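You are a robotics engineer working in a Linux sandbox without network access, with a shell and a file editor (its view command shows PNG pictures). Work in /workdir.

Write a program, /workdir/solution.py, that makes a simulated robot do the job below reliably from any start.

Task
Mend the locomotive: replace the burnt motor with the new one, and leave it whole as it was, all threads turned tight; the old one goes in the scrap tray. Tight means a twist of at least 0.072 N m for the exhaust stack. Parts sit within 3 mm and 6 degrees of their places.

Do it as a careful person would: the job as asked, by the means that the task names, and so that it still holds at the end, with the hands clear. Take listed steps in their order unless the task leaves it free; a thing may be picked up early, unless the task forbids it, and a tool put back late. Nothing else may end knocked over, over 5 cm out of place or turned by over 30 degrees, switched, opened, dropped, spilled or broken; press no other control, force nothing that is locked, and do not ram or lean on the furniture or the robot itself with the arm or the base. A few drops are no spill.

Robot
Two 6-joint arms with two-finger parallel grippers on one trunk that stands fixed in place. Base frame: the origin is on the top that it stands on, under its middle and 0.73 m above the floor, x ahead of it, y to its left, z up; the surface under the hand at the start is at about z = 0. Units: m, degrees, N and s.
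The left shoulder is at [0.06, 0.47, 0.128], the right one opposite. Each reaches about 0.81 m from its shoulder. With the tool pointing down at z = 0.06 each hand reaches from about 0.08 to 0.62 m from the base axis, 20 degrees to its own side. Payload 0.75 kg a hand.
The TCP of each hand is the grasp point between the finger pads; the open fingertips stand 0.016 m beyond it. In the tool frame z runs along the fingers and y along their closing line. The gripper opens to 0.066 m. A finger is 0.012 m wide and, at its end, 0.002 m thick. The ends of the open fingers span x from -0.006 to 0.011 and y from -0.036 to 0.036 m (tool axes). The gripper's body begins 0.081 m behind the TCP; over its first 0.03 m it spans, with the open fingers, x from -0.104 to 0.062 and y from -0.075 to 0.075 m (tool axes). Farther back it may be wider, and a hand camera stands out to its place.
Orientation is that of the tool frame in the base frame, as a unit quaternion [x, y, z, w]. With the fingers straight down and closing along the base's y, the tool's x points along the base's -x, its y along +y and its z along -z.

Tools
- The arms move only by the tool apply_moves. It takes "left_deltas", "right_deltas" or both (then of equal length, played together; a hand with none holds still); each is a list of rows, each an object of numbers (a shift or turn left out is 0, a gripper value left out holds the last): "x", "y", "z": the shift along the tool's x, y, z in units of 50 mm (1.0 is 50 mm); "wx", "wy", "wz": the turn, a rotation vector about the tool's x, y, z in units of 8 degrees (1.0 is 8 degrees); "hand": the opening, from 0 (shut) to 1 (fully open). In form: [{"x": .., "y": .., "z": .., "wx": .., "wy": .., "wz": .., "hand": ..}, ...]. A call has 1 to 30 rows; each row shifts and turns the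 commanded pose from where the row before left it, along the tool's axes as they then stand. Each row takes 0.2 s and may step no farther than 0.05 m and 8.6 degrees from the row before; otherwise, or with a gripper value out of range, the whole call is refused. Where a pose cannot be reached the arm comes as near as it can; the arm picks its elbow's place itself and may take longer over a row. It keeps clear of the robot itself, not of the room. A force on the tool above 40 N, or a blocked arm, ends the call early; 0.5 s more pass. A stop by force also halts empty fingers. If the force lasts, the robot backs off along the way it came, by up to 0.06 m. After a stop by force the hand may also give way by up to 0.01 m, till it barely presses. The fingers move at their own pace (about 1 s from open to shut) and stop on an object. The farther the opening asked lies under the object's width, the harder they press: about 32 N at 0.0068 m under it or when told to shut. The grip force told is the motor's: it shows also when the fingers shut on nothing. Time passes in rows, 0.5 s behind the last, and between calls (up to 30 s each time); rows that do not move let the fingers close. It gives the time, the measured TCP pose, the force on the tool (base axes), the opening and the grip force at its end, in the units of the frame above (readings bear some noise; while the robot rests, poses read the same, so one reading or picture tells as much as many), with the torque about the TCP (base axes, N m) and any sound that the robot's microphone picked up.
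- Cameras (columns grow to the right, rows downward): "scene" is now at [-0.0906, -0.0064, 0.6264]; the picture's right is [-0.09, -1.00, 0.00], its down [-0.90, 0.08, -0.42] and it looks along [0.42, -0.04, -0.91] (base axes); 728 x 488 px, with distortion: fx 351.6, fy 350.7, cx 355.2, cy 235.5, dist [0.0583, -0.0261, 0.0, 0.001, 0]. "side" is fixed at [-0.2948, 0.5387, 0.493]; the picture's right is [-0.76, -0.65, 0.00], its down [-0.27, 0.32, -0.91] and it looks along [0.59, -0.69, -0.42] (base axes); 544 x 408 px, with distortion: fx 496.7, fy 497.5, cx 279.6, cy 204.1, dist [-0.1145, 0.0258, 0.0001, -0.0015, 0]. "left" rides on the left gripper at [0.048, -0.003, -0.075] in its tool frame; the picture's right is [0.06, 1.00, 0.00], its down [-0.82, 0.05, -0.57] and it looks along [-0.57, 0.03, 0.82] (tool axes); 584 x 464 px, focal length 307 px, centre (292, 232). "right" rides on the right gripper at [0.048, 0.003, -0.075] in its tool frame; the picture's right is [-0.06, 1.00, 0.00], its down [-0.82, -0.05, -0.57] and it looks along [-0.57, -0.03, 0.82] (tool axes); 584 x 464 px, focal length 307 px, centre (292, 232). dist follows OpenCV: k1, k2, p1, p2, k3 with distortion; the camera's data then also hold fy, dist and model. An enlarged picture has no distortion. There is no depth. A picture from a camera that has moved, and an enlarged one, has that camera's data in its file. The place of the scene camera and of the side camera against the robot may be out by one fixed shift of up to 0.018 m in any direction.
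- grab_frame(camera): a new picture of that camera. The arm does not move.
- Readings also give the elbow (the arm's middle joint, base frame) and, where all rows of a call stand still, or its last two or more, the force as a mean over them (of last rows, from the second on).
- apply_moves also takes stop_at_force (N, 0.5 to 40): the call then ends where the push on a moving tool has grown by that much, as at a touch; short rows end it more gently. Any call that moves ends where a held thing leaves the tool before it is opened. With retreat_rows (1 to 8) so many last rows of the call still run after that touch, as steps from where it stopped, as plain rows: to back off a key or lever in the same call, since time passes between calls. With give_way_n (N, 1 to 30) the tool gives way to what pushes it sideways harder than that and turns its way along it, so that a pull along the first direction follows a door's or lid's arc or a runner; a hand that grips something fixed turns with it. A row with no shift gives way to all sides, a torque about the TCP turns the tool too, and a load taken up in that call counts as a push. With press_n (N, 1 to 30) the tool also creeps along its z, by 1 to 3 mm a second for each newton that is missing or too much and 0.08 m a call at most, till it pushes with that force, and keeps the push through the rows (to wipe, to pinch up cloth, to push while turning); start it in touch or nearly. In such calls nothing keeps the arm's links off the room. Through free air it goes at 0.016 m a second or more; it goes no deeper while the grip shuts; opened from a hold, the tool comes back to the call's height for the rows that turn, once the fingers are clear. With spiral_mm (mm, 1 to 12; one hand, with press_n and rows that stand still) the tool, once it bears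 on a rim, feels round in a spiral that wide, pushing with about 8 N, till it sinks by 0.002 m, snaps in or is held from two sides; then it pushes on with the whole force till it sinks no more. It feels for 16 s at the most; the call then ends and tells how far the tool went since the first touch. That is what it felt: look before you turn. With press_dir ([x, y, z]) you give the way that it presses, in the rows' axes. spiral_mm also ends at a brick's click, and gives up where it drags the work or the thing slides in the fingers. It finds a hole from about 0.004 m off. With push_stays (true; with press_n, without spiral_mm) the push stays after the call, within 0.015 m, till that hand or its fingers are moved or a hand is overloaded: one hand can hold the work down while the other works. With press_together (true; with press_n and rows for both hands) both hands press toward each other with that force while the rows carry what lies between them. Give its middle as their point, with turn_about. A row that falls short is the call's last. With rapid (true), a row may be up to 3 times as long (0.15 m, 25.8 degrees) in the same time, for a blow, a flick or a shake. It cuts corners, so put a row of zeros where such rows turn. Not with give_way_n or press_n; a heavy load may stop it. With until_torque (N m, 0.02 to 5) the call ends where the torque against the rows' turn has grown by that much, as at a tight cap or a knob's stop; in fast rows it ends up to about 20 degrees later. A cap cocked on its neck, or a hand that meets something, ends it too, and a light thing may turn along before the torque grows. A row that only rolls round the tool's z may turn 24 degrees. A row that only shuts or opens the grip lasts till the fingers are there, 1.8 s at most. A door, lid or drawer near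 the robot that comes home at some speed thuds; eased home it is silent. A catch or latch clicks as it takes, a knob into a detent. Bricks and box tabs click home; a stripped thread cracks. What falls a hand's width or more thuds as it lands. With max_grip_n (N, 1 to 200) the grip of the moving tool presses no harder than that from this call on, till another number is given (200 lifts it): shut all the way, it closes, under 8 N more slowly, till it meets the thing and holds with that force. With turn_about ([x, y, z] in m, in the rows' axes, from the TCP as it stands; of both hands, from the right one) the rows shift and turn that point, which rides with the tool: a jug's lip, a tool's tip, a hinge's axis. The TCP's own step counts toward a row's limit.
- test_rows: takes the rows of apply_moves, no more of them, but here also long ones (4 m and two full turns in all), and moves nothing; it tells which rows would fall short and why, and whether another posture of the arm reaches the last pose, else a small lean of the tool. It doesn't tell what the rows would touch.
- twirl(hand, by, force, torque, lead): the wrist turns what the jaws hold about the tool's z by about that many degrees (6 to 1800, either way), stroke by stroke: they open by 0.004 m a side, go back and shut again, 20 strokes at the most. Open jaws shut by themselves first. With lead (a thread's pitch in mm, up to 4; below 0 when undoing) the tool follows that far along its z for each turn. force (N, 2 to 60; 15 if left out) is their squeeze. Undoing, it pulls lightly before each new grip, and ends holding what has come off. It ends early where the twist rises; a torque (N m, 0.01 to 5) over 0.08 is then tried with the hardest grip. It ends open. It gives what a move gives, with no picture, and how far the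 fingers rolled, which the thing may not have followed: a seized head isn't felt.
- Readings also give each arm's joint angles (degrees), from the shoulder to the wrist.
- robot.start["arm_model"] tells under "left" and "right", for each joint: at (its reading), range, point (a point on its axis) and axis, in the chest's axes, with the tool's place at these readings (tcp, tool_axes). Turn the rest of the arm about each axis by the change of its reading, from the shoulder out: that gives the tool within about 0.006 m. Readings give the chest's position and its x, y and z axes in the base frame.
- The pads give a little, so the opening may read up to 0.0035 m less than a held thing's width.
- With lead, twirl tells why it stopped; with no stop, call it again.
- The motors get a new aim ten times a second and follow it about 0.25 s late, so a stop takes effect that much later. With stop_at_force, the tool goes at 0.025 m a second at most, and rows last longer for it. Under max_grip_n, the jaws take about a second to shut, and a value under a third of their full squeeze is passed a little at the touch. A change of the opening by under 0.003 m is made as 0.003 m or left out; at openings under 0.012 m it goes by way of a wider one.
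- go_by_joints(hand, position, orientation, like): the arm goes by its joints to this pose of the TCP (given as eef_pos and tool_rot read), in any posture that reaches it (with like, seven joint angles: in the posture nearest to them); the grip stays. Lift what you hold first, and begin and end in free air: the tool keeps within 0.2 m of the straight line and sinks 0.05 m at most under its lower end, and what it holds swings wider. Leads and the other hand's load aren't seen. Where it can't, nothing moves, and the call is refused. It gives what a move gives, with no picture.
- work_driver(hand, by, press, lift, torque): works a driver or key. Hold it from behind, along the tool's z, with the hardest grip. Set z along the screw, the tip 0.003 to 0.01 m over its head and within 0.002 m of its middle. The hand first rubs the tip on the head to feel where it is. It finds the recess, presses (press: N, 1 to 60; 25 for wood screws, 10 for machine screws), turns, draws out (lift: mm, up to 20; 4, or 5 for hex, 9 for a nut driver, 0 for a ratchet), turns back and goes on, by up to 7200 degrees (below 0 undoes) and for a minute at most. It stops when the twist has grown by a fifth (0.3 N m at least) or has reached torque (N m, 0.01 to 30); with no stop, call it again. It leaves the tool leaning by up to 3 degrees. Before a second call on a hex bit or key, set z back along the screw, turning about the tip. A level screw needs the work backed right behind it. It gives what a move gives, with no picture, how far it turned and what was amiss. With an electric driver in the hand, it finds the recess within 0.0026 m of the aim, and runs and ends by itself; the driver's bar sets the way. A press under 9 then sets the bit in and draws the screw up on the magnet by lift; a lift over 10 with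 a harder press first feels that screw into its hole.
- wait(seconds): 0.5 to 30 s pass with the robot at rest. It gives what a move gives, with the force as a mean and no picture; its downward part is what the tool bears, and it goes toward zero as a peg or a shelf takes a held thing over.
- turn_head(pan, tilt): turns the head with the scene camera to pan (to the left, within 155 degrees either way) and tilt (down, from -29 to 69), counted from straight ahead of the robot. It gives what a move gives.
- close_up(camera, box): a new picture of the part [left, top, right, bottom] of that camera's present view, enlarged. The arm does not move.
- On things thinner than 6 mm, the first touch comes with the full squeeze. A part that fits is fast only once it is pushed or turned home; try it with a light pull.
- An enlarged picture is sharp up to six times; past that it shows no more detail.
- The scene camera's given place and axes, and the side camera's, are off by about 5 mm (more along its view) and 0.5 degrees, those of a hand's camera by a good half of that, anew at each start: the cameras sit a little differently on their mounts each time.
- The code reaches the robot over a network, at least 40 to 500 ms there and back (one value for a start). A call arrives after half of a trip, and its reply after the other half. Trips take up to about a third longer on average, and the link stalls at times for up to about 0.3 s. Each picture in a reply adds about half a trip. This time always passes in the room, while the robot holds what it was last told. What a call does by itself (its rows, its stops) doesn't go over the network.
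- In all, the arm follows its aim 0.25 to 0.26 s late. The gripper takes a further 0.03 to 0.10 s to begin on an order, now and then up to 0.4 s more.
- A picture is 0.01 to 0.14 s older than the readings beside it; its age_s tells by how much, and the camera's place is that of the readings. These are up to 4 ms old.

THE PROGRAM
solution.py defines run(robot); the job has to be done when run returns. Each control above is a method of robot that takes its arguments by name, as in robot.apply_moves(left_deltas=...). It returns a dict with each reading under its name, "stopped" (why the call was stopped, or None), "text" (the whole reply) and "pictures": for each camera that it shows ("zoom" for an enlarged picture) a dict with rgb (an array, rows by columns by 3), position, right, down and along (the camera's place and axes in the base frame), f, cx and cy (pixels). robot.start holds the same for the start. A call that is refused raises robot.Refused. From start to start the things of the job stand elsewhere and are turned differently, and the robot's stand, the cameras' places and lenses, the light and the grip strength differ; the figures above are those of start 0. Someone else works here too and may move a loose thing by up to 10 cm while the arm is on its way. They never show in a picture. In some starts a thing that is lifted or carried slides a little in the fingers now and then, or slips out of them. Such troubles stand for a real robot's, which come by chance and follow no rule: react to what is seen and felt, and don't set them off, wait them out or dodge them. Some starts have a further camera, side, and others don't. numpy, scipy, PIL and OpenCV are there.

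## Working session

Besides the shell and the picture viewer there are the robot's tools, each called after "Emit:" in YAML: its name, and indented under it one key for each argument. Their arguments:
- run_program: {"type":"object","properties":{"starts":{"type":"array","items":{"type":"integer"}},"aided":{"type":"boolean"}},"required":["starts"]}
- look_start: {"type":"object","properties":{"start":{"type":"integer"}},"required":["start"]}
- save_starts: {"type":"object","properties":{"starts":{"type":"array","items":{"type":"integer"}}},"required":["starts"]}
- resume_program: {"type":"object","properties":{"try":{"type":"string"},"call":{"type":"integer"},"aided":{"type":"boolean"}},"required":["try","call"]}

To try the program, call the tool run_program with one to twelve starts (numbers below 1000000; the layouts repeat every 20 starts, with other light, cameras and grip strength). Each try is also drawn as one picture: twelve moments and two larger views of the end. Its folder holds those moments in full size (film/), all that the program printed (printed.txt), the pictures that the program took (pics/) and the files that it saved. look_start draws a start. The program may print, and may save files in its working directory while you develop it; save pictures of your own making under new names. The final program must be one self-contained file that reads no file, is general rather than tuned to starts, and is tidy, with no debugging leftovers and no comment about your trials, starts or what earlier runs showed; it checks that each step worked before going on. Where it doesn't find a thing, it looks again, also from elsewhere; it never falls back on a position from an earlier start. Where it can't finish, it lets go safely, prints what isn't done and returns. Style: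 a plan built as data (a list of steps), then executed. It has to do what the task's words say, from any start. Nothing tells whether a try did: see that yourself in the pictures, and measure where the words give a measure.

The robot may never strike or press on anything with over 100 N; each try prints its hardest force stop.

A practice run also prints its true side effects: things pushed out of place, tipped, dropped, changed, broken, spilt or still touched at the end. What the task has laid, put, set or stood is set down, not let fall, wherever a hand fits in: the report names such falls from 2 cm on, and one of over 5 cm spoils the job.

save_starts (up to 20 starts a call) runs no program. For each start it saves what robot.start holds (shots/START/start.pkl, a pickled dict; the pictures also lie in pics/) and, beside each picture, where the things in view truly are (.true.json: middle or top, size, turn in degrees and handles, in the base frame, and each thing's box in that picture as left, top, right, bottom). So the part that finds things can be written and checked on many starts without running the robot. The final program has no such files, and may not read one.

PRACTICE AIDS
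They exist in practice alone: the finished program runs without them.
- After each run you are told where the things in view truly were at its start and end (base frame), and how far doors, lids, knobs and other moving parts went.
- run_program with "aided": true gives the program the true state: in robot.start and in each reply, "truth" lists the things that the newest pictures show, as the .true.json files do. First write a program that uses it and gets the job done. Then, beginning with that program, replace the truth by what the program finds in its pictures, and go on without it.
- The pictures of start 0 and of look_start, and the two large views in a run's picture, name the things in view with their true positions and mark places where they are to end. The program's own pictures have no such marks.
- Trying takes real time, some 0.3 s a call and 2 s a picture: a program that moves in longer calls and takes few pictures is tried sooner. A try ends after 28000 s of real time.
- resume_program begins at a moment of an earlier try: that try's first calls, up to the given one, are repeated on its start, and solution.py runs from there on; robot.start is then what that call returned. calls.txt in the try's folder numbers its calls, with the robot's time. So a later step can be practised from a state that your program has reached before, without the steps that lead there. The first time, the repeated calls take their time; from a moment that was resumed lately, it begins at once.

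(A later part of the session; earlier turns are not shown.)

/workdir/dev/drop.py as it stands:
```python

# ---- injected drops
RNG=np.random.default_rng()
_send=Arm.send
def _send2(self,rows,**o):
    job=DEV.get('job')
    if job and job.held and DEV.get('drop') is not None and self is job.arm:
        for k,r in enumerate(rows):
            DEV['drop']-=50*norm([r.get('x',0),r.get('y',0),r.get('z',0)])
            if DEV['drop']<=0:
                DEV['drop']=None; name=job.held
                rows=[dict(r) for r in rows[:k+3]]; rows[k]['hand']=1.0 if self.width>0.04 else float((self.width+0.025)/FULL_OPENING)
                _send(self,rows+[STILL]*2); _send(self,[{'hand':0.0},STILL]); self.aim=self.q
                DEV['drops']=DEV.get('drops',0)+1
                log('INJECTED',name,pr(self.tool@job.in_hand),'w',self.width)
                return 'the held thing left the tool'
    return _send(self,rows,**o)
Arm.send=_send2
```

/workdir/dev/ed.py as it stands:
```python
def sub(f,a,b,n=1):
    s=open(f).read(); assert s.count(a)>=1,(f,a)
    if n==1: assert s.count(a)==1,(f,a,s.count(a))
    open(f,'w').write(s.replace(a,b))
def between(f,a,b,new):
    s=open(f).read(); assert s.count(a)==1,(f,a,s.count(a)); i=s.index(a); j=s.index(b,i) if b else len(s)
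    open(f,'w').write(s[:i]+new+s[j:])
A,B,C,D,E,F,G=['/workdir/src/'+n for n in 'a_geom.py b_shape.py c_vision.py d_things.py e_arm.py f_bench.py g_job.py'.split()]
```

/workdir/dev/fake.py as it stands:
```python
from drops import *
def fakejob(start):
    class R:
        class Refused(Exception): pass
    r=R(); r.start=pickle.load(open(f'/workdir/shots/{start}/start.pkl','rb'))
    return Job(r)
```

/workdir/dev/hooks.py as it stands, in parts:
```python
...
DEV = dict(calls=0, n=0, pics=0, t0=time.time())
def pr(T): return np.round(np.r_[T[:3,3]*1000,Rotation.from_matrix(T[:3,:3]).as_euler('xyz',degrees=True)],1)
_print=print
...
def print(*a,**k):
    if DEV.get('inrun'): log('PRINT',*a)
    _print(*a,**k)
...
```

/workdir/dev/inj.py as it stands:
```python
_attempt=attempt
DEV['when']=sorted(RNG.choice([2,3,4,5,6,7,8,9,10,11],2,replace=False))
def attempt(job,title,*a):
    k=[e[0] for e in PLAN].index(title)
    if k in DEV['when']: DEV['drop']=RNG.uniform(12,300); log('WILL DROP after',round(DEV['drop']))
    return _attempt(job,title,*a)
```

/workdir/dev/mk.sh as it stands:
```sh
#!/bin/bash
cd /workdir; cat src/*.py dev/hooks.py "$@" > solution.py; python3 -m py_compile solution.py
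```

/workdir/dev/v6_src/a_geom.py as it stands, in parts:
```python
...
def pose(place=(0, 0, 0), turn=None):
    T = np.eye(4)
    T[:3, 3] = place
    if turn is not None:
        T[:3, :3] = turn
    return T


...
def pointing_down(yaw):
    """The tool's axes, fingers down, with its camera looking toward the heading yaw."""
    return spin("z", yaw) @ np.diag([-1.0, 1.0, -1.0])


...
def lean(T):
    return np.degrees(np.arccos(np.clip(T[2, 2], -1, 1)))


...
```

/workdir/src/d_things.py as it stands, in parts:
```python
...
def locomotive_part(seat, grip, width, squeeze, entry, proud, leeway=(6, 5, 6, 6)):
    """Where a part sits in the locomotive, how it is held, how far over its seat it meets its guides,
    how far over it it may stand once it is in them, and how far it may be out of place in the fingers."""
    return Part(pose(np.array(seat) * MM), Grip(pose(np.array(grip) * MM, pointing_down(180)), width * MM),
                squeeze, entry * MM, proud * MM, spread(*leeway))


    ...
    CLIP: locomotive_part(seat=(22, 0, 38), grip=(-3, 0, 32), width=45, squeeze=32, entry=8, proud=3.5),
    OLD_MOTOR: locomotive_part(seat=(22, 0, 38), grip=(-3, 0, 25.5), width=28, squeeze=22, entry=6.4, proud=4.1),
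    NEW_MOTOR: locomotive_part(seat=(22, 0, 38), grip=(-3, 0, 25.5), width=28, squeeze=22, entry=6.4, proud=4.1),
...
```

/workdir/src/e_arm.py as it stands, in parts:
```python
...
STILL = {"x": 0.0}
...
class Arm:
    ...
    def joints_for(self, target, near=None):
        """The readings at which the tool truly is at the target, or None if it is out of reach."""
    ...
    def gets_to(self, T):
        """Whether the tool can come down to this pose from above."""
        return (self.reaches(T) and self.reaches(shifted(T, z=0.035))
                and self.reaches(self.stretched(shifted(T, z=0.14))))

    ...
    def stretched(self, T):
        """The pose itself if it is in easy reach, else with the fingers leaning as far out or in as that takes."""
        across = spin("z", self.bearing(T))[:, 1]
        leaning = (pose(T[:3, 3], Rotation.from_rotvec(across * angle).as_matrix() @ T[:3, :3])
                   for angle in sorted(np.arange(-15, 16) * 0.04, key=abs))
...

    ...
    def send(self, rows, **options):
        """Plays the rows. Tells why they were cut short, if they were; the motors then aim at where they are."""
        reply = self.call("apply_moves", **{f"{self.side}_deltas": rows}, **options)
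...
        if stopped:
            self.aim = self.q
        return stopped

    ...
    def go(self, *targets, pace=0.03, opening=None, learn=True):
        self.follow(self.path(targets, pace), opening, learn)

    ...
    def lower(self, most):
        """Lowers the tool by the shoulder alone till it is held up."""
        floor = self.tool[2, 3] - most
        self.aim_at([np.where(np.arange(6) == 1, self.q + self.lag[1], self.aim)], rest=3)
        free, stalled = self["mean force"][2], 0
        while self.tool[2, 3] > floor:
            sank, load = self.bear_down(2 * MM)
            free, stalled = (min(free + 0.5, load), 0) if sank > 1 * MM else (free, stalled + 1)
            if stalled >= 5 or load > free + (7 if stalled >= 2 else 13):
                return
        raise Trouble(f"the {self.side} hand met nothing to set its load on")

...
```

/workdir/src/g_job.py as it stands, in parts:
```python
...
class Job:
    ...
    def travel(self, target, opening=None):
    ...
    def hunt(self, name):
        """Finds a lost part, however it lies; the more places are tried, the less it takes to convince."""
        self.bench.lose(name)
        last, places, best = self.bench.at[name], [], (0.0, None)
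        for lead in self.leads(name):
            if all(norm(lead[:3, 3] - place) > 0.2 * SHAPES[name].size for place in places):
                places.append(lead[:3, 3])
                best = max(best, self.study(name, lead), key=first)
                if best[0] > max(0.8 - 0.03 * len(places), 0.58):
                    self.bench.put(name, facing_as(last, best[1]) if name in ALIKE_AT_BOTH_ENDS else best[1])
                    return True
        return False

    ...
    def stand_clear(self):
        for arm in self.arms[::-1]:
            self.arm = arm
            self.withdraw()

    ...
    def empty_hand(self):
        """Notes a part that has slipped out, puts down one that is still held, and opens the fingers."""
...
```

```bash
cd /workdir/dev; python - <<'E'
from ed import *
sub(E,"            if stalled >= 5 or load > free + (7 if stalled >= 2 else 13):\n","            if stalled > 10 or load > free + (13 if stalled < 2 else 7 if stalled < 5 else 4.5):\n")
sub(G,"max(0.8 - 0.03 * len(places), 0.58)","max(0.69 - 0.025 * len(places), 0.585)")
sub(D,"OLD_MOTOR: locomotive_part(seat=(22, 0, 38), grip=(-3, 0, 25.5)","OLD_MOTOR: locomotive_part(seat=(22, 0, 38), grip=(-3, 0, 26.2)")
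E
cd ..; awk 'length>120{print FILENAME": "FNR}' src/*.py; diff -r dev/v6_src src; grep -h -A3 'reach_for right burnt' runs/03[689]_*/log.txt | grep settle | awk '{print $0}' | sed 's/.*\[//;s/\]//' | awk '{print $3}' | sort -n | tr '\n' ' '
```

```text
diff -r dev/v6_src/c_vision.py src/c_vision.py
139c139,142
<         return Fit(T, np.mean((clear > 0.3) & (abs(miss) < 1)), colour, 4 * local[:, 2].sum() / self.f / shape.size)
---
>         found = (clear > 0.3) & (abs(miss) < 1)
>         u, v = pixel[~found].round().astype(int).T
>         telling = len(found) - 0.5 * self.colour("glare")[v, u].sum()
>         return Fit(T, found.sum() / telling, colour, 4 * local[:, 2].sum() / self.f / shape.size)
286c289
<     return fit.score > 0.4 and fit.colour > 0.2 and merit_of(fit) > 0.75
---
>     return fit.score > 0.4 and fit.colour > 0.15 and merit_of(fit) > 0.75
295c298
<     "yellow": lambda r, g, b: ramp(b / r, 0.42, 0.27) * ramp(g / r, 0.35, 0.48) * ramp(r, 40, 70),
---
>     "yellow": lambda r, g, b: ramp(b / r, 0.42, 0.27) * ramp(g / r, 0.35, 0.48) * ramp(r, 28, 52),
302a306
>     "glare": lambda r, g, b: ramp(r + g + b, 735, 765),
diff -r dev/v6_src/d_things.py src/d_things.py
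26c26
<     cab = [box(-92, -40, -37, 37, 38, 76.5)] + pillars
---
>     cab, inside = [box(-92, -40, -37, 37, 38, 76.5)] + pillars, box(-91, -41, -36, 36, 76, 76.7)
32c32,33
<     return Shape(coloured("grey", [box(-95, 95, -38, 38, 33.5, 38)] + post) + coloured("yellow", cab)
---
>     return Shape(coloured("grey", [box(-95, 95, -38, 38, 33.5, 38)] + post)
>                  + coloured("yellow", cab) + coloured(None, [inside])
94c95
<     OLD_MOTOR: locomotive_part(seat=(22, 0, 38), grip=(-3, 0, 25.5), width=28, squeeze=22, entry=6.4, proud=4.1),
---
>     OLD_MOTOR: locomotive_part(seat=(22, 0, 38), grip=(-3, 0, 26.2), width=28, squeeze=22, entry=6.4, proud=4.1),
diff -r dev/v6_src/e_arm.py src/e_arm.py
142,143c142,143
<     def reaches(self, T):
<         """Whether the tool can be at this pose with room to spare in the joints."""
---
>     def reaches(self, T, bent=0.33):
>         """Whether the tool can be at this pose with the elbow bent that much, and room to spare in the joints."""
145c145
<         return q is not None and abs(q[5]) < 2.9 and q[2] > 0.33 and 0.45 < q[4] < 2.1 and self.elbow_out(q) < 0.098
---
>         return q is not None and abs(q[5]) < 2.9 and q[2] > bent and 0.45 < q[4] < 2.1 and self.elbow_out(q) < 0.098
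158c158
<         """The pose itself if it is in reach, else with the fingers leaning as far outward or inward as it takes."""
---
>         """The pose itself if it is in easy reach, else with the fingers leaning as far out or in as that takes."""
162c162
<         return next((A for A in leaning if self.reaches(A)), T)
---
>         return next((A for A in leaning if self.reaches(A, 0.5)), T)
174c174,176
<         stopped = self.call("apply_moves", **{f"{self.side}_deltas": rows}, **options)["stopped"]
---
>         """Plays the rows. Tells why they were cut short, if they were; the motors then aim at where they are."""
>         reply = self.call("apply_moves", **{f"{self.side}_deltas": rows}, **options)
>         stopped = reply["stopped"] or next((line for line in reply["text"].split("\n") if "out of reach" in line), None)
224a227,228
>         if gap(self.tool, self.true_tool(path[-1]))[0] > 0.04:
>             raise Trouble(f"the {self.side} hand did not get where it was sent")
272c276
<             if stalled >= 5 or load > free + (7 if stalled >= 2 else 13):
---
>             if stalled > 10 or load > free + (13 if stalled < 2 else 7 if stalled < 5 else 4.5):
diff -r dev/v6_src/g_job.py src/g_job.py
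217c217
<                 if best[0] > max(0.8 - 0.03 * len(places), 0.58):
---
>                 if best[0] > max(0.69 - 0.025 * len(places), 0.585):
275a276
>         arm.bias, arm.mount = 0 * arm.bias, mount
428c429,430
<         arm.go(shifted(arm.tool, *way_out(arm.tool, carry(self.bench.at[name], SHAPES[name].corners))), pace=0.008)
---
>         out = way_out(arm.tool, carry(self.bench.at[name], SHAPES[name].corners))
>         arm.go(arm.stretched(shifted(arm.tool, *out)), pace=0.008)
497,498c499
<             if not self.sight(LOCO, FINE, view=view) and name != BONNET:
<                 raise Trouble("the locomotive is not where it was")
---
>             return self.sight(LOCO, FINE, view=view)
509c510,511
<             look()
---
>             if not look():
>                 raise Trouble("the locomotive is not where it was")
-2. -1.7 -1.4 -1.3 -1.2 -1. -0.9 -0.8 -0.7 -0.5 -0.4 -0.4 -0.3 -0.3 -0.2 -0.2 -0.2 -0.2 -0.2 -0. 0.1 0.3 0.3 0.3 0.4 0.4 0.4 0.9 0.9 1. 1.5 1.9 2. 2. 2. 2.1 
```

```bash
cd /workdir/dev; cat > t65.py <<'E'
from fake import *
job=fakejob(0); arm=job.arms[0]
for z in (0.025,0.11,0.165,0.2,0.25):
    out=[]
    for span in np.arange(0.5,0.76,0.02):
        T=pose(np.r_[arm.pivots[0,:2]+span*np.array([0.6,0.8]),z],pointing_down(53))
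        A=arm.stretched(T); q=arm.joints_for(A)
        out.append(f"{span:.2f}:{180-lean(A):.0f}/{'-' if q is None else round(np.degrees(q[2]))}{'g' if arm.gets_to(T) else ''}")
    print(z,' '.join(out))
E
python t65.py; sed -i 's/self.reaches(A, 0.5)/self.reaches(A, 0.33)/' ../src/e_arm.py; python t65.py;  sed -i 's/self.reaches(A, 0.33)/self.reaches(A, 0.5)/' ../src/e_arm.py
```

```text
0.025 0.50:0/77g 0.52:0/70g 0.54:0/61g 0.56:0/52g 0.58:0/39g 0.60:5/36 0.62:9/32 0.64:16/36 0.66:21/32 0.68:28/35 0.70:32/30 0.72:0/- 0.74:0/-
0.11 0.50:0/68g 0.52:0/60g 0.54:0/51g 0.56:0/38g 0.58:5/35 0.60:9/32 0.62:16/37 0.64:21/34 0.66:25/30 0.68:32/34 0.70:0/- 0.72:0/- 0.74:0/-
0.165 0.50:0/59g 0.52:0/50g 0.54:0/38 0.56:5/35 0.58:9/32 0.60:16/37 0.62:21/34 0.64:25/32 0.66:32/37 0.68:0/- 0.70:0/- 0.72:0/- 0.74:0/-
0.2 0.50:0/51g 0.52:0/40g 0.54:2/30 0.56:9/35 0.58:14/33 0.60:18/30 0.62:25/36 0.64:30/34 0.66:34/32 0.68:0/- 0.70:0/- 0.72:0/- 0.74:0/-
0.25 0.50:0/33 0.52:5/30 0.54:11/35 0.56:16/33 0.58:21/32 0.60:25/30 0.62:30/29 0.64:0/- 0.66:0/- 0.68:0/- 0.70:0/- 0.72:0/- 0.74:0/-
0.025 0.50:0/77g 0.52:0/70g 0.54:0/61g 0.56:0/52g 0.58:0/39g 0.60:2/27 0.62:7/21 0.64:14/28 0.66:18/21 0.68:25/27 0.70:32/30 0.72:0/- 0.74:0/-
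0.11 0.50:0/68g 0.52:0/60g 0.54:0/51g 0.56:0/38g 0.58:2/27 0.60:7/21 0.62:14/28 0.64:18/24 0.66:25/30 0.68:30/25 0.70:0/- 0.72:0/- 0.74:0/-
0.165 0.50:0/59g 0.52:0/50g 0.54:0/38 0.56:2/26 0.58:7/20 0.60:14/29 0.62:18/25 0.64:23/20 0.66:30/29 0.68:34/24 0.70:0/- 0.72:0/- 0.74:0/-
0.2 0.50:0/51g 0.52:0/40g 0.54:2/30 0.56:7/27 0.58:11/22 0.60:18/30 0.62:23/28 0.64:28/24 0.66:32/20 0.68:0/- 0.70:0/- 0.72:0/- 0.74:0/-
0.25 0.50:0/33 0.52:5/30 0.54:9/27 0.56:14/24 0.58:18/21 0.60:25/30 0.62:30/29 0.64:34/27 0.66:0/- 0.68:0/- 0.70:0/- 0.72:0/- 0.74:0/-
```

```bash
cd /workdir; cat > dev/oor.py <<'E'

def run(robot):
    job = Job(robot); DEV['job']=job
    job.stand_clear(); arm=job.arm
    def at(span,z): return pose(np.r_[arm.pivots[0,:2]+span*np.array([0.35,0.937]),z],pointing_down(70))
    for k,push in enumerate((0.03,0.012,0.045)):
        arm.go(at(0.46,0.26)); arm.go(at(0.49,0.26))
        _print('before',pr(inv(at(0.49,0.26))@arm.tool),np.degrees(arm.q).round(1),np.degrees(arm.aim).round(1))
        for _ in range(5):
            s=arm.send([{'x':push/0.05},{'x':push/0.05},STILL])
            _print('  sent',s,np.degrees(arm.q).round(1),round(arm.span(arm.tool),4))
            if s: break
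        try:
            job.empty_hand(); _print('  relaxed',np.degrees(arm.q).round(1))
            job.travel(at(0.40,0.27)); _print('after',pr(inv(at(0.40,0.27))@arm.tool),np.degrees(arm.q).round(1),np.degrees(arm.aim).round(1))
        except Trouble as t: _print('TROUBLE',t)
    job.stand_clear()
E
dev/mk.sh dev/oor.py; sed -n 120,175p dev/hooks.py
```

```text
        if radius>0.3:
            DEV['ov']=DEV.get('ov',0)+1; dump(v,f"O{DEV['ov']:02d}",shape=(SHAPES[name].solids,SHAPES[name].lines),guess=T,unsure=FAIR,fit=(T,0,0,0),name_=name,truth=DEV.get('truth'),bench=copy.deepcopy(vars(self.bench))); log(f"  O{DEV['ov']:02d}",tstr(name))
        yield v
Job.views_of=_views2
around(Job,'spots',lambda s,r,n,*a:log('  spots',*[pr(T)[:3].round() for T in r]))
around(Job,'free_spot',lambda s,r,n,*a:log('  spot',pr(r)))
def after_recover(s,r,n):
    if DEV.get('truth') is not None and not s.held and 0:
        s.link.picture('scene'); log('   TRUTH',*[f"{k.split()[-1]}{tstr(k)}" for k in list(PARTS)+[LOCO]])
around(Job,'recover',after_recover)
def save_state(job,k):
    arms=[{n:v for n,v in vars(a).items() if n!='link'} for a in job.arms]
    rest={n:v for n,v in vars(job).items() if n not in('link','arms','arm','bench')}
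    pickle.dump(dict(calls=DEV['calls'],arms=arms,arm=job.arms.index(job.arm),bench=vars(job.bench),rest=rest,start={k:v for k,v in job.link.robot.start.items()} if k==0 else None),open(f'S{k}.pkl','wb'))
def load_state(robot,folder,k,origin=None):
    st=pickle.load(open(f'/workdir/runs/{origin or folder}/S0.pkl','rb'))['start']; d=pickle.load(open(f'/workdir/runs/{folder}/S{k}.pkl','rb'))
    class R:
        start=st; Refused=robot.Refused
        def __getattr__(s,n): return getattr(robot,n)
    job=Job(R()); job.link.reading=robot.start; save_state(job,0)
    for a,v in zip(job.arms,d['arms']): vars(a).update(v)
    job.arm=job.arms[d['arm']]; vars(job.bench).update(d['bench']); vars(job).update(d['rest']); DEV['calls']=d['calls']
    job.arm.call('wait',seconds=0.5)
    return job
def print(*a,**k):
    if DEV.get('inrun'): log('PRINT',*a)
    _print(*a,**k)
around(Arm,'roll',lambda s,r,n,to,**k:log('   roll',round(to),r,'q6',s['joint angles'][6],'Tq',s['torque'][2],'Fz',s['ft_force'][2],(s.tool[:3,3]*1000).round(1),tstr(STACK)))
around(Job,'over_seat',lambda s,r,n:log('   over_seat',round(r*1000,1),pr(inv(s.bench.seat(s.held))@s.arm.tool@s.in_hand)))
around(Job,'well_held',lambda s,r,n:r or log('   NOT well held',pr(s.in_hand@PARTS[s.held].grip.pose)))
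def run(robot):
    DEV['inrun']=True
    first=DEV.get('resume',(0,0))[1]
    job=load_state(robot,*DEV['resume']) if first else Job(robot)
    DEV['job']=job
    try:
        for k,entry in enumerate(PLAN):
            if k<first: continue
            save_state(job,k); log('=== STEP',k,entry[0],'sim',job.link.reading['time_s'],'real',round(time.time()-DEV['t0']),'pics',DEV['pics'])
            if not attempt(job,*entry):
                print('GAVE UP at',entry[0]); break
            if k==DEV.get('last'): save_state(job,k+1); break
        else: print('DONE')
    except Exception:
        log(traceback.format_exc()); print(traceback.format_exc()[-200:])
    log('END sim',job.link.reading['time_s'],'real',round(time.time()-DEV['t0']),'pics',DEV['pics'])
```

Emit:
run_program:
  starts: [6]
  aided: true

```text
start 6: the program ran to its end; ended at 61 s after 35 calls; force stops 0; side effects: none; picture: runs/040_start6/film.png
truly, at the start (base frame, m): diesel locomotive middle [0.223, -0.054, 0.056], turned -74.0 degrees; new motor middle [0.306, 0.227, 0.017], turned -90.0 degrees; engine bonnet middle [0.23, -0.079, 0.065], turned -74.0 degrees; exhaust stack middle [0.242, -0.119, 0.11], turned -74.0 degrees; scrap tray top [0.326, -0.33, 0.004], turned -109.0 degrees; scrap tray middle [0.326, -0.33, 0.013], turned -109.0 degrees; motor rest middle [0.306, 0.22, 0.005], turned -90.0 degrees; locomotive leaflet middle [0.557, -0.1, 0.133], turned -85.0 degrees
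truly, at the end (base frame, m): diesel locomotive middle [0.223, -0.054, 0.056], turned -74.0 degrees; new motor middle [0.306, 0.227, 0.017], turned -90.0 degrees; engine bonnet middle [0.23, -0.079, 0.065], turned -74.0 degrees; exhaust stack middle [0.242, -0.119, 0.11], turned -74.0 degrees; scrap tray top [0.326, -0.33, 0.004], turned -109.0 degrees; scrap tray middle [0.326, -0.33, 0.013], turned -109.0 degrees; motor rest middle [0.306, 0.22, 0.005], turned -90.0 degrees; locomotive leaflet middle [0.557, -0.1, 0.133], turned -85.0 degrees
before [-0.7  0.5  3.8  0.6  0.8  0.2] [ 69.8  33.3  35.1  -0.6 112.4  -0.3] [ 69.5  32.3  35.9   0.  111.7  -0.5]
  sent None [ 69.8  16.7  63.5  -0.6 101.4  -0.3] 0.4336
  sent None [69.7  3.7 80.6 -0.6 96.9 -0.3] 0.3733
  sent None [69.5 -8.  93.6 -0.5 95.4 -0.4] 0.3129
  sent None [ 69.4 -19.6 104.1  -0.5  95.6  -0.5] 0.2538
  sent None [ 69.2 -31.2 112.7  -0.5  98.3  -0.7] 0.1928
  relaxed [ 69.2 -31.6 113.5  -0.8  98.8  -0.6]
after [ 0.2  2.  -0.7 -0.5  0.2 -0.4] [ 69.5   9.   70.3   0.6 100.9  -0.8] [ 69.4   8.3  70.9   0.1 100.3  -0.7]
before [-0.5 -0.3 -1.  -0.2  0.1 -0. ] [ 69.4  33.1  34.7   0.2 112.5  -0.6] [ 69.4  31.7  36.5  -0.1 111.2  -0.6]
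  sent None [ 69.4  26.4  47.9   0.3 107.   -0.6] 0.471
  sent None [ 69.4  19.7  58.2   0.3 103.2  -0.6] 0.4466
  sent None [ 69.3  13.9  66.7   0.3 100.4  -0.6] 0.4225
  sent None [69.4  8.6 73.7  0.3 98.5 -0.6] 0.3985
  sent None [69.3  3.7 79.9  0.3 97.1 -0.8] 0.3744
  relaxed [ 69.1 -19.3 104.    0.3  95.1  -1. ]
TROUBLE the right hand was stopped: stopped in row 4 (right hand): the arm was blocked (upper arm on something outside); the commanded pose is now the measured one
before [-1.4  0.3 -4.6 -0.1 -0.6 -0.2] [ 69.5  32.9  34.2   0.1 112.3  -0.7] [ 69.5  31.5  36.8  -0.1 110.9  -0.6]
  sent None [69.5  9.6 71.9  0.1 98.7 -0.8] 0.405
  sent None [69.3 -8.6 93.3  0.2 95.  -0.9] 0.314
  sent None [ 69.  -25.9 108.7   0.1  96.   -1.2] 0.2244
  sent stopped in row 3 (right hand): the arm was blocked (upper arm on something outside); the commanded pose is now the measured one [ 68.8 -31.6 113.8  -0.3  98.2  -1.2] 0.1893
  relaxed [ 68.9 -31.5 113.7  -0.   97.6  -1.2]
after [ 2.7  1.3 -5.7 -0.3 -1.   0.1] [ 69.6   7.8  71.    0.3 100.2  -0.3] [69.5  7.7 71.8 -0.2 99.6 -0.5]
```

```bash
cd /workdir; sed -i "s/for k,push in enumerate((0.03,0.012,0.045))/for k,push in enumerate((-0.03,-0.012,-0.045))/; s/for _ in range(5):/for _ in range(1):/; s/arm.send(\[{'x':push\/0.05},{'x':push\/0.05},STILL\])/arm.send([{'x':push\/0.05}]*6+[STILL])/" dev/oor.py; cat dev/oor.py; dev/mk.sh dev/oor.py
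```

```text
def run(robot):
    job = Job(robot); DEV['job']=job
    job.stand_clear(); arm=job.arm
    def at(span,z): return pose(np.r_[arm.pivots[0,:2]+span*np.array([0.35,0.937]),z],pointing_down(70))
    for k,push in enumerate((-0.03,-0.012,-0.045)):
        arm.go(at(0.46,0.26)); arm.go(at(0.49,0.26))
        _print('before',pr(inv(at(0.49,0.26))@arm.tool),np.degrees(arm.q).round(1),np.degrees(arm.aim).round(1))
        for _ in range(1):
            s=arm.send([{'x':push/0.05}]*6+[STILL])
            _print('  sent',s,np.degrees(arm.q).round(1),round(arm.span(arm.tool),4))
            if s: break
        try:
            job.empty_hand(); _print('  relaxed',np.degrees(arm.q).round(1))
            job.travel(at(0.40,0.27)); _print('after',pr(inv(at(0.40,0.27))@arm.tool),np.degrees(arm.q).round(1),np.degrees(arm.aim).round(1))
        except Trouble as t: _print('TROUBLE',t)
    job.stand_clear()
```

Emit:
run_program:
  starts: [6]
  aided: true

```text
start 6: the program ran to its end; ended at 44 s after 24 calls; force stops 0; side effects: none; picture: runs/041_start6/film.png
truly, at the start (base frame, m): diesel locomotive middle [0.223, -0.054, 0.056], turned -74.0 degrees; new motor middle [0.306, 0.227, 0.017], turned -90.0 degrees; engine bonnet middle [0.23, -0.079, 0.065], turned -74.0 degrees; exhaust stack middle [0.242, -0.119, 0.11], turned -74.0 degrees; scrap tray top [0.326, -0.33, 0.004], turned -109.0 degrees; scrap tray middle [0.326, -0.33, 0.013], turned -109.0 degrees; motor rest middle [0.306, 0.22, 0.005], turned -90.0 degrees; locomotive leaflet middle [0.557, -0.1, 0.133], turned -85.0 degrees
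truly, at the end (base frame, m): diesel locomotive middle [0.223, -0.054, 0.056], turned -74.0 degrees; new motor middle [0.306, 0.227, 0.017], turned -90.0 degrees; engine bonnet middle [0.23, -0.079, 0.065], turned -74.0 degrees; exhaust stack middle [0.242, -0.119, 0.11], turned -74.0 degrees; scrap tray top [0.326, -0.33, 0.004], turned -109.0 degrees; scrap tray middle [0.326, -0.33, 0.013], turned -109.0 degrees; motor rest middle [0.306, 0.22, 0.005], turned -90.0 degrees; locomotive leaflet middle [0.557, -0.1, 0.133], turned -85.0 degrees
before [-0.5  0.8  1.   0.5  0.5  0.1] [ 69.8  33.2  34.7  -0.5 112.6  -0.3] [ 69.5  32.2  35.9   0.1 111.7  -0.5]
  sent right hand out of reach, approached as far as the arm can: row 1 (row 1: joint 5 at its end (1 is at the shoulder); short by 0.015 m and 0.0 degrees) [ 69.8  43.6  14.8  -0.6 121.7  -0.3] 0.5053
  relaxed [ 69.8  43.8  14.4  -0.6 121.8  -0.4]
after [ 0.8 -0.6  1.6 -0.4 -0.  -0.2] [ 69.2   8.6  71.3   0.4 100.1  -1. ] [ 69.4   8.2  70.8   0.2 100.4  -0.6]
before [-0.2 -0.9  2.5 -0.2  0.3 -0.1] [ 69.3  32.6  36.2   0.2 111.5  -0.7] [ 69.6  32.4  35.7  -0.  111.8  -0.4]
  sent right hand out of reach, approached as far as the arm can: row 2 (row 2: the arm is stretched; short by 0.007 m and 0.0 degrees) [ 69.4  43.8  14.4   0.1 121.6  -0.6] 0.5063
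  relaxed [ 69.4  44.7  13.2   0.2 121.9  -0.6]
after [-3.   1.4  3.1  0.1  0.1 -0. ] [ 69.8   9.5  70.5  -0.1 100.2  -0.3] [ 69.7   8.8  70.3  -0.1 100.7  -0.3]
before [-1.3 -0.2  2.1  0.3  0.4 -0. ] [ 69.6  33.2  35.   -0.3 112.2  -0.6] [ 69.5  32.2  35.4  -0.1 112.1  -0.5]
  sent right hand out of reach, approached as far as the arm can: row 1 (row 1: joint 5 at its end (1 is at the shoulder); short by 0.029 m and 0.0 degrees) [ 69.6  43.8  13.9  -0.3 122.1  -0.6] 0.5051
  relaxed [ 69.6  45.1  11.2  -0.3 123.5  -0.7]
after [ 0.6 -0.9 -1.  -0.2 -0.3  0.4] [ 69.3   8.6  70.9   0.2 100.3  -0.4] [ 69.5   8.2  70.4  -0.  100.8  -0.4]
```

```bash
cd /workdir; dev/mk.sh dev/drop.py dev/inj.py
```

```text
(no output)
```

Emit:
run_program:
  starts: [43,45,51,65,52,53,54,55,56,57,58,59]
  aided: true

```text
start 43: the program ran to its end; ended at 1678 s after 637 calls; force stops 0; side effects: none; picture: runs/042_start43/film.png
truly, at the start (base frame, m): diesel locomotive middle [0.248, -0.037, 0.056], turned -116.0 degrees; new motor middle [0.306, 0.227, 0.017], turned -90.0 degrees; engine bonnet middle [0.236, -0.06, 0.065], turned -116.0 degrees; exhaust stack middle [0.218, -0.098, 0.11], turned -116.0 degrees; scrap tray top [0.362, -0.283, 0.004], turned -84.0 degrees; scrap tray middle [0.362, -0.283, 0.013], turned -84.0 degrees; motor rest middle [0.306, 0.22, 0.005], turned -90.0 degrees; locomotive leaflet middle [0.611, -0.073, 0.133], turned -93.0 degrees
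truly, at the end (base frame, m): diesel locomotive middle [0.247, -0.039, 0.056], turned -116.0 degrees; new motor middle [0.24, -0.052, 0.049], turned -116.0 degrees; engine bonnet middle [0.235, -0.062, 0.065], turned -116.0 degrees; exhaust stack middle [0.217, -0.1, 0.11], turned -145.0 degrees; burnt motor middle [0.358, -0.281, 0.015], turned -84.0 degrees; scrap tray top [0.362, -0.282, 0.004], turned -84.0 degrees; scrap tray middle [0.362, -0.282, 0.013], turned -84.0 degrees; motor rest middle [0.306, 0.22, 0.005], turned -90.0 degrees
Trying to lift off the bonnet: the right hand was stopped: the held thing left the tool.
solution.py:1456: UserWarning: Gimbal lock detected. Setting third angle to zero since it is not possible to uniquely determine all angles.
  best = max(best, self.study(name, lead), key=first)
Trying to screw the exhaust stack on tight: the right hand was stopped: the held thing left the tool.
Trying to screw the exhaust stack on tight: the exhaust stack is not where it was.
DONE

start 45: the program ran to its end; ended at 1589 s after 608 calls; force stops 0; side effects: none; picture: runs/042_start45/film.png
truly, at the start (base frame, m): diesel locomotive middle [0.158, -0.075, 0.056], turned -80.0 degrees; new motor middle [0.206, 0.227, 0.017], turned -90.0 degrees; engine bonnet middle [0.162, -0.1, 0.065], turned -80.0 degrees; exhaust stack middle [0.17, -0.141, 0.11], turned -80.0 degrees; scrap tray top [0.185, -0.319, 0.004], turned -62.0 degrees; scrap tray middle [0.185, -0.319, 0.013], turned -62.0 degrees; motor rest middle [0.206, 0.22, 0.005], turned -90.0 degrees
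truly, at the end (base frame, m): diesel locomotive middle [0.158, -0.075, 0.056], turned -80.0 degrees; new motor middle [0.161, -0.09, 0.049], turned -80.0 degrees; engine bonnet middle [0.163, -0.1, 0.065], turned -80.0 degrees; exhaust stack middle [0.17, -0.142, 0.11], turned 72.0 degrees; burnt motor middle [0.183, -0.322, 0.015], turned -62.0 degrees; scrap tray top [0.185, -0.319, 0.004], turned -62.0 degrees; scrap tray middle [0.185, -0.319, 0.013], turned -62.0 degrees; motor rest middle [0.206, 0.22, 0.005], turned -90.0 degrees; locomotive leaflet middle [0.456, -0.075, 0.133], turned -79.0 degrees
Trying to press the motor clip home: the right hand was stopped: the held thing left the tool.
Trying to fit the bonnet: the right hand was stopped: the held thing left the tool.
DONE

start 51: the program ran to its end; ended at 1339 s after 564 calls; force stops 0; side effects: none; picture: runs/042_start51/film.png
truly, at the start (base frame, m): diesel locomotive middle [0.331, -0.019, 0.056], turned -104.0 degrees; new motor middle [0.256, 0.227, 0.017], turned -90.0 degrees; engine bonnet middle [0.325, -0.044, 0.065], turned -104.0 degrees; exhaust stack middle [0.315, -0.085, 0.11], turned -104.0 degrees; scrap tray top [0.249, -0.312, 0.004], turned -97.0 degrees; locomotive leaflet middle [0.557, 0.036, 0.133], turned -91.0 degrees; motor rest middle [0.256, 0.22, 0.005], turned -90.0 degrees; scrap tray middle [0.249, -0.312, 0.013], turned -97.0 degrees
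truly, at the end (base frame, m): diesel locomotive middle [0.331, -0.021, 0.056], turned -105.0 degrees; new motor middle [0.327, -0.035, 0.049], turned -104.0 degrees; engine bonnet middle [0.325, -0.046, 0.065], turned -105.0 degrees; exhaust stack middle [0.314, -0.087, 0.11], turned 47.0 degrees; burnt motor middle [0.246, -0.312, 0.015], turned -98.0 degrees; scrap tray top [0.249, -0.312, 0.004], turned -97.0 degrees; scrap tray middle [0.249, -0.312, 0.013], turned -97.0 degrees; motor rest middle [0.256, 0.22, 0.005], turned -90.0 degrees
Trying to lift off the bonnet: the right hand was stopped: the held thing left the tool.
solution.py:1456: UserWarning: Gimbal lock detected. Setting third angle to zero since it is not possible to uniquely determine all angles.
  best = max(best, self.study(name, lead), key=first)
Trying to press the motor clip home: the right hand was stopped: the held thing left the tool.
DONE

start 65: the program ran to its end; ended at 1451 s after 597 calls; force stops 0; side effects: none; picture: runs/042_start65/film.png
truly, at the start (base frame, m): diesel locomotive middle [0.158, -0.075, 0.056], turned -80.0 degrees; new motor middle [0.206, 0.227, 0.017], turned -90.0 degrees; engine bonnet middle [0.162, -0.1, 0.065], turned -80.0 degrees; exhaust stack middle [0.17, -0.141, 0.11], turned -80.0 degrees; scrap tray top [0.185, -0.319, 0.004], turned -62.0 degrees; scrap tray middle [0.185, -0.319, 0.013], turned -62.0 degrees; locomotive leaflet middle [0.456, -0.075, 0.133], turned -79.0 degrees; motor rest middle [0.206, 0.22, 0.005], turned -90.0 degrees
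truly, at the end (base frame, m): diesel locomotive middle [0.161, -0.077, 0.056], turned -82.0 degrees; new motor middle [0.164, -0.092, 0.049], turned -82.0 degrees; engine bonnet middle [0.165, -0.103, 0.065], turned -82.0 degrees; exhaust stack middle [0.171, -0.145, 0.11], turned 58.0 degrees; burnt motor middle [0.181, -0.321, 0.015], turned -62.0 degrees; scrap tray top [0.185, -0.319, 0.004], turned -62.0 degrees; scrap tray middle [0.185, -0.319, 0.013], turned -62.0 degrees; motor rest middle [0.206, 0.22, 0.005], turned -90.0 degrees; locomotive leaflet middle [0.456, -0.075, 0.133], turned -79.0 degrees
Trying to pull off the motor clip: the right hand was stopped: the held thing left the tool.
Trying to fit the bonnet: the right hand was stopped: the held thing left the tool.
Trying to fit the bonnet: the engine bonnet has slid in the fingers.
DONE

start 52: the program ran to its end; ended at 1318 s after 579 calls; force stops 0; side effects: none; picture: runs/042_start52/film.png
truly, at the start (base frame, m): diesel locomotive middle [0.234, -0.039, 0.056], turned -114.0 degrees; new motor middle [0.306, 0.227, 0.017], turned -90.0 degrees; engine bonnet middle [0.223, -0.063, 0.065], turned -114.0 degrees; exhaust stack middle [0.206, -0.101, 0.11], turned -114.0 degrees; scrap tray top [0.294, -0.304, 0.004], turned -112.0 degrees; scrap tray middle [0.294, -0.304, 0.013], turned -112.0 degrees; motor rest middle [0.306, 0.22, 0.005], turned -90.0 degrees; locomotive leaflet middle [0.623, -0.107, 0.133], turned -88.0 degrees
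truly, at the end (base frame, m): diesel locomotive middle [0.232, -0.043, 0.056], turned -117.0 degrees; new motor middle [0.225, -0.055, 0.049], turned -118.0 degrees; engine bonnet middle [0.22, -0.066, 0.065], turned -118.0 degrees; exhaust stack middle [0.201, -0.103, 0.11], turned -34.0 degrees; burnt motor middle [0.29, -0.303, 0.015], turned -112.0 degrees; scrap tray top [0.294, -0.304, 0.004], turned -112.0 degrees; scrap tray middle [0.294, -0.304, 0.013], turned -112.0 degrees; motor rest middle [0.306, 0.22, 0.005], turned -90.0 degrees
Trying to fit the new motor: the right hand was stopped: the held thing left the tool.
Trying to fit the battery pack: the right hand was stopped: the held thing left the tool.
DONE

start 53: the program ran to its end; ended at 1426 s after 635 calls; force stops 0; side effects: none; picture: runs/042_start53/film.png
truly, at the start (base frame, m): diesel locomotive middle [0.404, -0.095, 0.056], turned -56.0 degrees; new motor middle [0.306, 0.227, 0.017], turned -90.0 degrees; engine bonnet middle [0.418, -0.117, 0.065], turned -56.0 degrees; exhaust stack middle [0.442, -0.152, 0.11], turned -56.0 degrees; scrap tray top [0.32, -0.348, 0.004], turned -115.0 degrees; scrap tray middle [0.32, -0.348, 0.013], turned -115.0 degrees; motor rest middle [0.306, 0.22, 0.005], turned -90.0 degrees
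truly, at the end (base frame, m): diesel locomotive middle [0.404, -0.098, 0.056], turned -58.0 degrees; new motor middle [0.411, -0.111, 0.049], turned -58.0 degrees; engine bonnet middle [0.417, -0.12, 0.065], turned -58.0 degrees; exhaust stack middle [0.439, -0.156, 0.11], turned 138.0 degrees; burnt motor middle [0.318, -0.35, 0.015], turned -116.0 degrees; scrap tray top [0.32, -0.348, 0.004], turned -115.0 degrees; scrap tray middle [0.32, -0.348, 0.013], turned -115.0 degrees; motor rest middle [0.306, 0.22, 0.005], turned -90.0 degrees
Trying to unscrew the exhaust stack: the right hand was stopped: the held thing left the tool.
Trying to pull off the motor clip: the right hand was stopped: the held thing left the tool.
Trying to press the motor clip home: the motor clip has slid in the fingers.
Trying to press the motor clip home: the motor clip slipped out of the fingers.
Trying to press the motor clip home: the motor clip has slid in the fingers.
DONE

start 54: the program ran to its end; ended at 459 s after 190 calls; force stops 0; side effects: none; picture: runs/042_start54/film.png
truly, at the start (base frame, m): diesel locomotive middle [0.22, 0.0, 0.056], turned -156.0 degrees; new motor middle [0.306, 0.227, 0.017], turned -90.0 degrees; engine bonnet middle [0.197, -0.011, 0.065], turned -156.0 degrees; exhaust stack middle [0.158, -0.028, 0.11], turned -156.0 degrees; scrap tray top [0.301, -0.278, 0.004], turned -85.0 degrees; motor rest middle [0.306, 0.22, 0.005], turned -90.0 degrees; scrap tray middle [0.301, -0.278, 0.013], turned -85.0 degrees; locomotive leaflet middle [0.573, -0.08, 0.133], turned -99.0 degrees
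truly, at the end (base frame, m): diesel locomotive middle [0.22, 0.0, 0.056], turned -155.0 degrees; new motor middle [0.102, 0.101, 0.011], turned -31.0 degrees; engine bonnet middle [0.196, -0.011, 0.065], turned -155.0 degrees; exhaust stack middle [0.097, -0.137, 0.018], turned 165.0 degrees; scrap tray top [0.301, -0.278, 0.004], turned -85.0 degrees; scrap tray middle [0.301, -0.278, 0.013], turned -85.0 degrees; motor rest middle [0.306, 0.22, 0.005], turned -90.0 degrees
Trying to lift off the bonnet: the right hand was stopped: the held thing left the tool.
Trying to lift off the bonnet: the locomotive was not found.
Trying to lift off the bonnet: the locomotive was not found.
Trying to lift off the bonnet: the locomotive was not found.
Trying to lift off the bonnet: the locomotive was not found.
Trying to lift off the bonnet: the locomotive was not found.
Trying to lift off the bonnet: the locomotive was not found.
Trying to lift off the bonnet: the locomotive was not found.
GAVE UP at lift off the bonnet

start 55: the program ran to its end; ended at 1368 s after 602 calls; force stops 0; side effects: none; picture: runs/042_start55/film.png
truly, at the start (base frame, m): diesel locomotive middle [0.292, -0.055, 0.056], turned -72.0 degrees; new motor middle [0.306, 0.227, 0.017], turned -90.0 degrees; engine bonnet middle [0.3, -0.08, 0.065], turned -72.0 degrees; exhaust stack middle [0.313, -0.12, 0.11], turned -72.0 degrees; scrap tray top [0.285, -0.304, 0.004], turned -81.0 degrees; scrap tray middle [0.285, -0.304, 0.013], turned -81.0 degrees; locomotive leaflet middle [0.563, -0.082, 0.133], turned -108.0 degrees; motor rest middle [0.306, 0.22, 0.005], turned -90.0 degrees
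truly, at the end (base frame, m): diesel locomotive middle [0.293, -0.059, 0.056], turned -75.0 degrees; new motor middle [0.297, -0.073, 0.049], turned -75.0 degrees; engine bonnet middle [0.3, -0.085, 0.065], turned -75.0 degrees; exhaust stack middle [0.311, -0.125, 0.11], turned -118.0 degrees; burnt motor middle [0.279, -0.303, 0.015], turned -82.0 degrees; scrap tray top [0.284, -0.303, 0.004], turned -81.0 degrees; scrap tray middle [0.284, -0.303, 0.013], turned -81.0 degrees; motor rest middle [0.306, 0.22, 0.005], turned -90.0 degrees
Trying to unscrew the exhaust stack: the right hand was stopped: the held thing left the tool.
Trying to fit the battery pack: the right hand was stopped: stopped in row 8 (right hand): the held thing left the tool; the commanded pose is now the measured one.
Trying to fit the bonnet: the right hand was stopped: the held thing left the tool.
Trying to fit the bonnet: the engine bonnet has slid in the fingers.
DONE

start 56: the program ran to its end; ended at 783 s after 318 calls; force stops 0; side effects: none; picture: runs/042_start56/film.png
truly, at the start (base frame, m): diesel locomotive middle [0.287, -0.037, 0.056], turned -122.0 degrees; new motor middle [0.206, 0.227, 0.017], turned -90.0 degrees; engine bonnet middle [0.273, -0.059, 0.065], turned -122.0 degrees; exhaust stack middle [0.25, -0.094, 0.11], turned -122.0 degrees; scrap tray top [0.213, -0.328, 0.004], turned -110.0 degrees; locomotive leaflet middle [0.506, 0.027, 0.133], turned -93.0 degrees; motor rest middle [0.206, 0.22, 0.005], turned -90.0 degrees; scrap tray middle [0.213, -0.328, 0.013], turned -110.0 degrees
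truly, at the end (base frame, m): diesel locomotive middle [0.286, -0.038, 0.056], turned -122.0 degrees; new motor middle [0.152, 0.015, 0.011], turned -60.0 degrees; engine bonnet middle [0.272, -0.057, 0.071], turned -123.0 degrees; exhaust stack middle [0.141, -0.155, 0.018], turned 165.0 degrees; scrap tray top [0.213, -0.328, 0.004], turned -110.0 degrees; scrap tray middle [0.213, -0.328, 0.013], turned -110.0 degrees; motor rest middle [0.206, 0.22, 0.005], turned -90.0 degrees
Trying to lift off the bonnet: the right hand was stopped: stopped in row 9 (right hand): the held thing left the tool; the commanded pose is now the measured one.
Trying to lift off the bonnet: the locomotive was not found.
Trying to lift off the bonnet: the locomotive was not found.
Trying to lift off the bonnet: the locomotive was not found.
Trying to lift off the bonnet: the locomotive was not found.
Trying to lift off the bonnet: the locomotive was not found.
Trying to lift off the bonnet: the locomotive was not found.
Trying to lift off the bonnet: the locomotive was not found.
GAVE UP at lift off the bonnet

start 57: the program ran to its end; ended at 1550 s after 612 calls; force stops 0; side effects: none; picture: runs/042_start57/film.png
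truly, at the start (base frame, m): diesel locomotive middle [0.324, -0.079, 0.056], turned -21.0 degrees; new motor middle [0.306, 0.227, 0.017], turned -90.0 degrees; engine bonnet middle [0.348, -0.088, 0.065], turned -21.0 degrees; exhaust stack middle [0.388, -0.103, 0.11], turned -21.0 degrees; scrap tray top [0.355, -0.355, 0.004], turned -83.0 degrees; locomotive leaflet middle [0.595, 0.011, 0.133], turned -96.0 degrees; scrap tray middle [0.355, -0.355, 0.013], turned -83.0 degrees; motor rest middle [0.306, 0.22, 0.005], turned -90.0 degrees
truly, at the end (base frame, m): diesel locomotive middle [0.325, -0.081, 0.056], turned -21.0 degrees; new motor middle [0.338, -0.087, 0.049], turned -21.0 degrees; engine bonnet middle [0.349, -0.091, 0.065], turned -21.0 degrees; exhaust stack middle [0.388, -0.106, 0.11], turned -135.0 degrees; burnt motor middle [0.352, -0.352, 0.015], turned -83.0 degrees; scrap tray top [0.355, -0.355, 0.004], turned -83.0 degrees; scrap tray middle [0.355, -0.355, 0.013], turned -83.0 degrees; motor rest middle [0.306, 0.22, 0.005], turned -90.0 degrees
Trying to put the new motor within reach: the new motor slipped out of the fingers.
Trying to put the new motor within reach: the left hand was stopped: stopped in row 4 (left hand): the held thing left the tool; the commanded pose is now the measured one.
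Trying to pull off the motor clip: the right hand was stopped: the held thing left the tool.
Trying to put the burnt motor in the scrap tray: the right hand was stopped: the held thing left the tool.
Trying to fit the battery pack: the fingers did not close on the battery pack.
DONE

start 58: the program ran to its end; ended at 1045 s after 238 calls; force stops 0; side effects: none; picture: runs/042_start58/film.png
truly, at the start (base frame, m): diesel locomotive middle [0.261, -0.096, 0.056], turned -38.0 degrees; new motor middle [0.306, 0.227, 0.017], turned -90.0 degrees; engine bonnet middle [0.281, -0.112, 0.065], turned -38.0 degrees; exhaust stack middle [0.315, -0.138, 0.11], turned -38.0 degrees; scrap tray top [0.345, -0.348, 0.004], turned -107.0 degrees; scrap tray middle [0.345, -0.348, 0.013], turned -107.0 degrees; motor rest middle [0.306, 0.22, 0.005], turned -90.0 degrees; locomotive leaflet middle [0.572, -0.045, 0.133], turned -90.0 degrees
truly, at the end (base frame, m): diesel locomotive middle [0.261, -0.096, 0.056], turned -37.0 degrees; new motor middle [0.132, 0.054, 0.011], turned -60.0 degrees; engine bonnet middle [0.282, -0.112, 0.065], turned -37.0 degrees; exhaust stack middle [0.182, -0.28, 0.01], turned -1.0 degrees; scrap tray top [0.345, -0.348, 0.004], turned -107.0 degrees; scrap tray middle [0.345, -0.348, 0.013], turned -107.0 degrees; motor rest middle [0.306, 0.22, 0.005], turned -90.0 degrees
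Trying to unscrew the exhaust stack: the right hand was stopped: the held thing left the tool.
solution.py:1456: UserWarning: Gimbal lock detected. Setting third angle to zero since it is not possible to uniquely determine all angles.
  best = max(best, self.study(name, lead), key=first)
Trying to unscrew the exhaust stack: the right hand was stopped: right hand out of reach, approached as far as the arm can: row 18 (row 18: the arm would meet the robot's body; short by 0.011 m and 0.0 degrees).
Trying to unscrew the exhaust stack: the right hand was stopped: right hand out of reach, approached as far as the arm can: row 16 (row 16: the arm would meet the robot's body; short by 0.017 m and 3.0 degrees).
Trying to unscrew the exhaust stack: the right hand was stopped: right hand out of reach, approached as far as the arm can: row 18 (row 18: the arm would meet the robot's body; short by 0.008 m and 0.0 degrees).
Trying to unscrew the exhaust stack: the right hand was stopped: right hand out of reach, approached as far as the arm can: row 18 (row 18: the arm would meet the robot's body; short by 0.005 m and 0.0 degrees).
Trying to unscrew the exhaust stack: the right hand was stopped: right hand out of reach, approached as far as the arm can: row 23 (row 23: the arm would meet the robot's body; short by 0.006 m and 2.0 degrees).
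Trying to unscrew the exhaust stack: the right hand was stopped: right hand out of reach, approached as far as the arm can: row 18 (row 18: the arm would meet the robot's body; short by 0.007 m and 0.0 degrees).
Trying to unscrew the exhaust stack: the right hand was stopped: right hand out of reach, approached as far as the arm can: row 22 (row 22: the arm would meet the robot's body; short by 0.007 m and 1.0 degrees).
GAVE UP at unscrew the exhaust stack

start 59: the program ran to its end; ended at 1372 s after 588 calls; force stops 0; side effects: none; picture: runs/042_start59/film.png
truly, at the start (base frame, m): diesel locomotive middle [0.283, -0.022, 0.056], turned -126.0 degrees; new motor middle [0.306, 0.227, 0.017], turned -90.0 degrees; engine bonnet middle [0.268, -0.043, 0.065], turned -126.0 degrees; exhaust stack middle [0.243, -0.077, 0.11], turned -126.0 degrees; scrap tray top [0.294, -0.334, 0.004], turned -95.0 degrees; scrap tray middle [0.294, -0.334, 0.013], turned -95.0 degrees; motor rest middle [0.306, 0.22, 0.005], turned -90.0 degrees; locomotive leaflet middle [0.575, -0.013, 0.133], turned -92.0 degrees
truly, at the end (base frame, m): diesel locomotive middle [0.28, -0.024, 0.056], turned -127.0 degrees; new motor middle [0.27, -0.036, 0.049], turned -127.0 degrees; engine bonnet middle [0.264, -0.044, 0.065], turned -127.0 degrees; exhaust stack middle [0.239, -0.078, 0.11], turned -51.0 degrees; burnt motor middle [0.287, -0.326, 0.015], turned -95.0 degrees; scrap tray top [0.293, -0.333, 0.004], turned -95.0 degrees; scrap tray middle [0.293, -0.333, 0.013], turned -95.0 degrees; motor rest middle [0.306, 0.22, 0.005], turned -90.0 degrees
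Trying to lift off the bonnet: the right hand was stopped: the held thing left the tool.
Trying to screw the exhaust stack on tight: the right hand was stopped: the held thing left the tool.
solution.py:1456: UserWarning: Gimbal lock detected. Setting third angle to zero since it is not possible to uniquely determine all angles.
  best = max(best, self.study(name, lead), key=first)
Trying to screw the exhaust stack on tight: the exhaust stack is not where it was.
DONE
```

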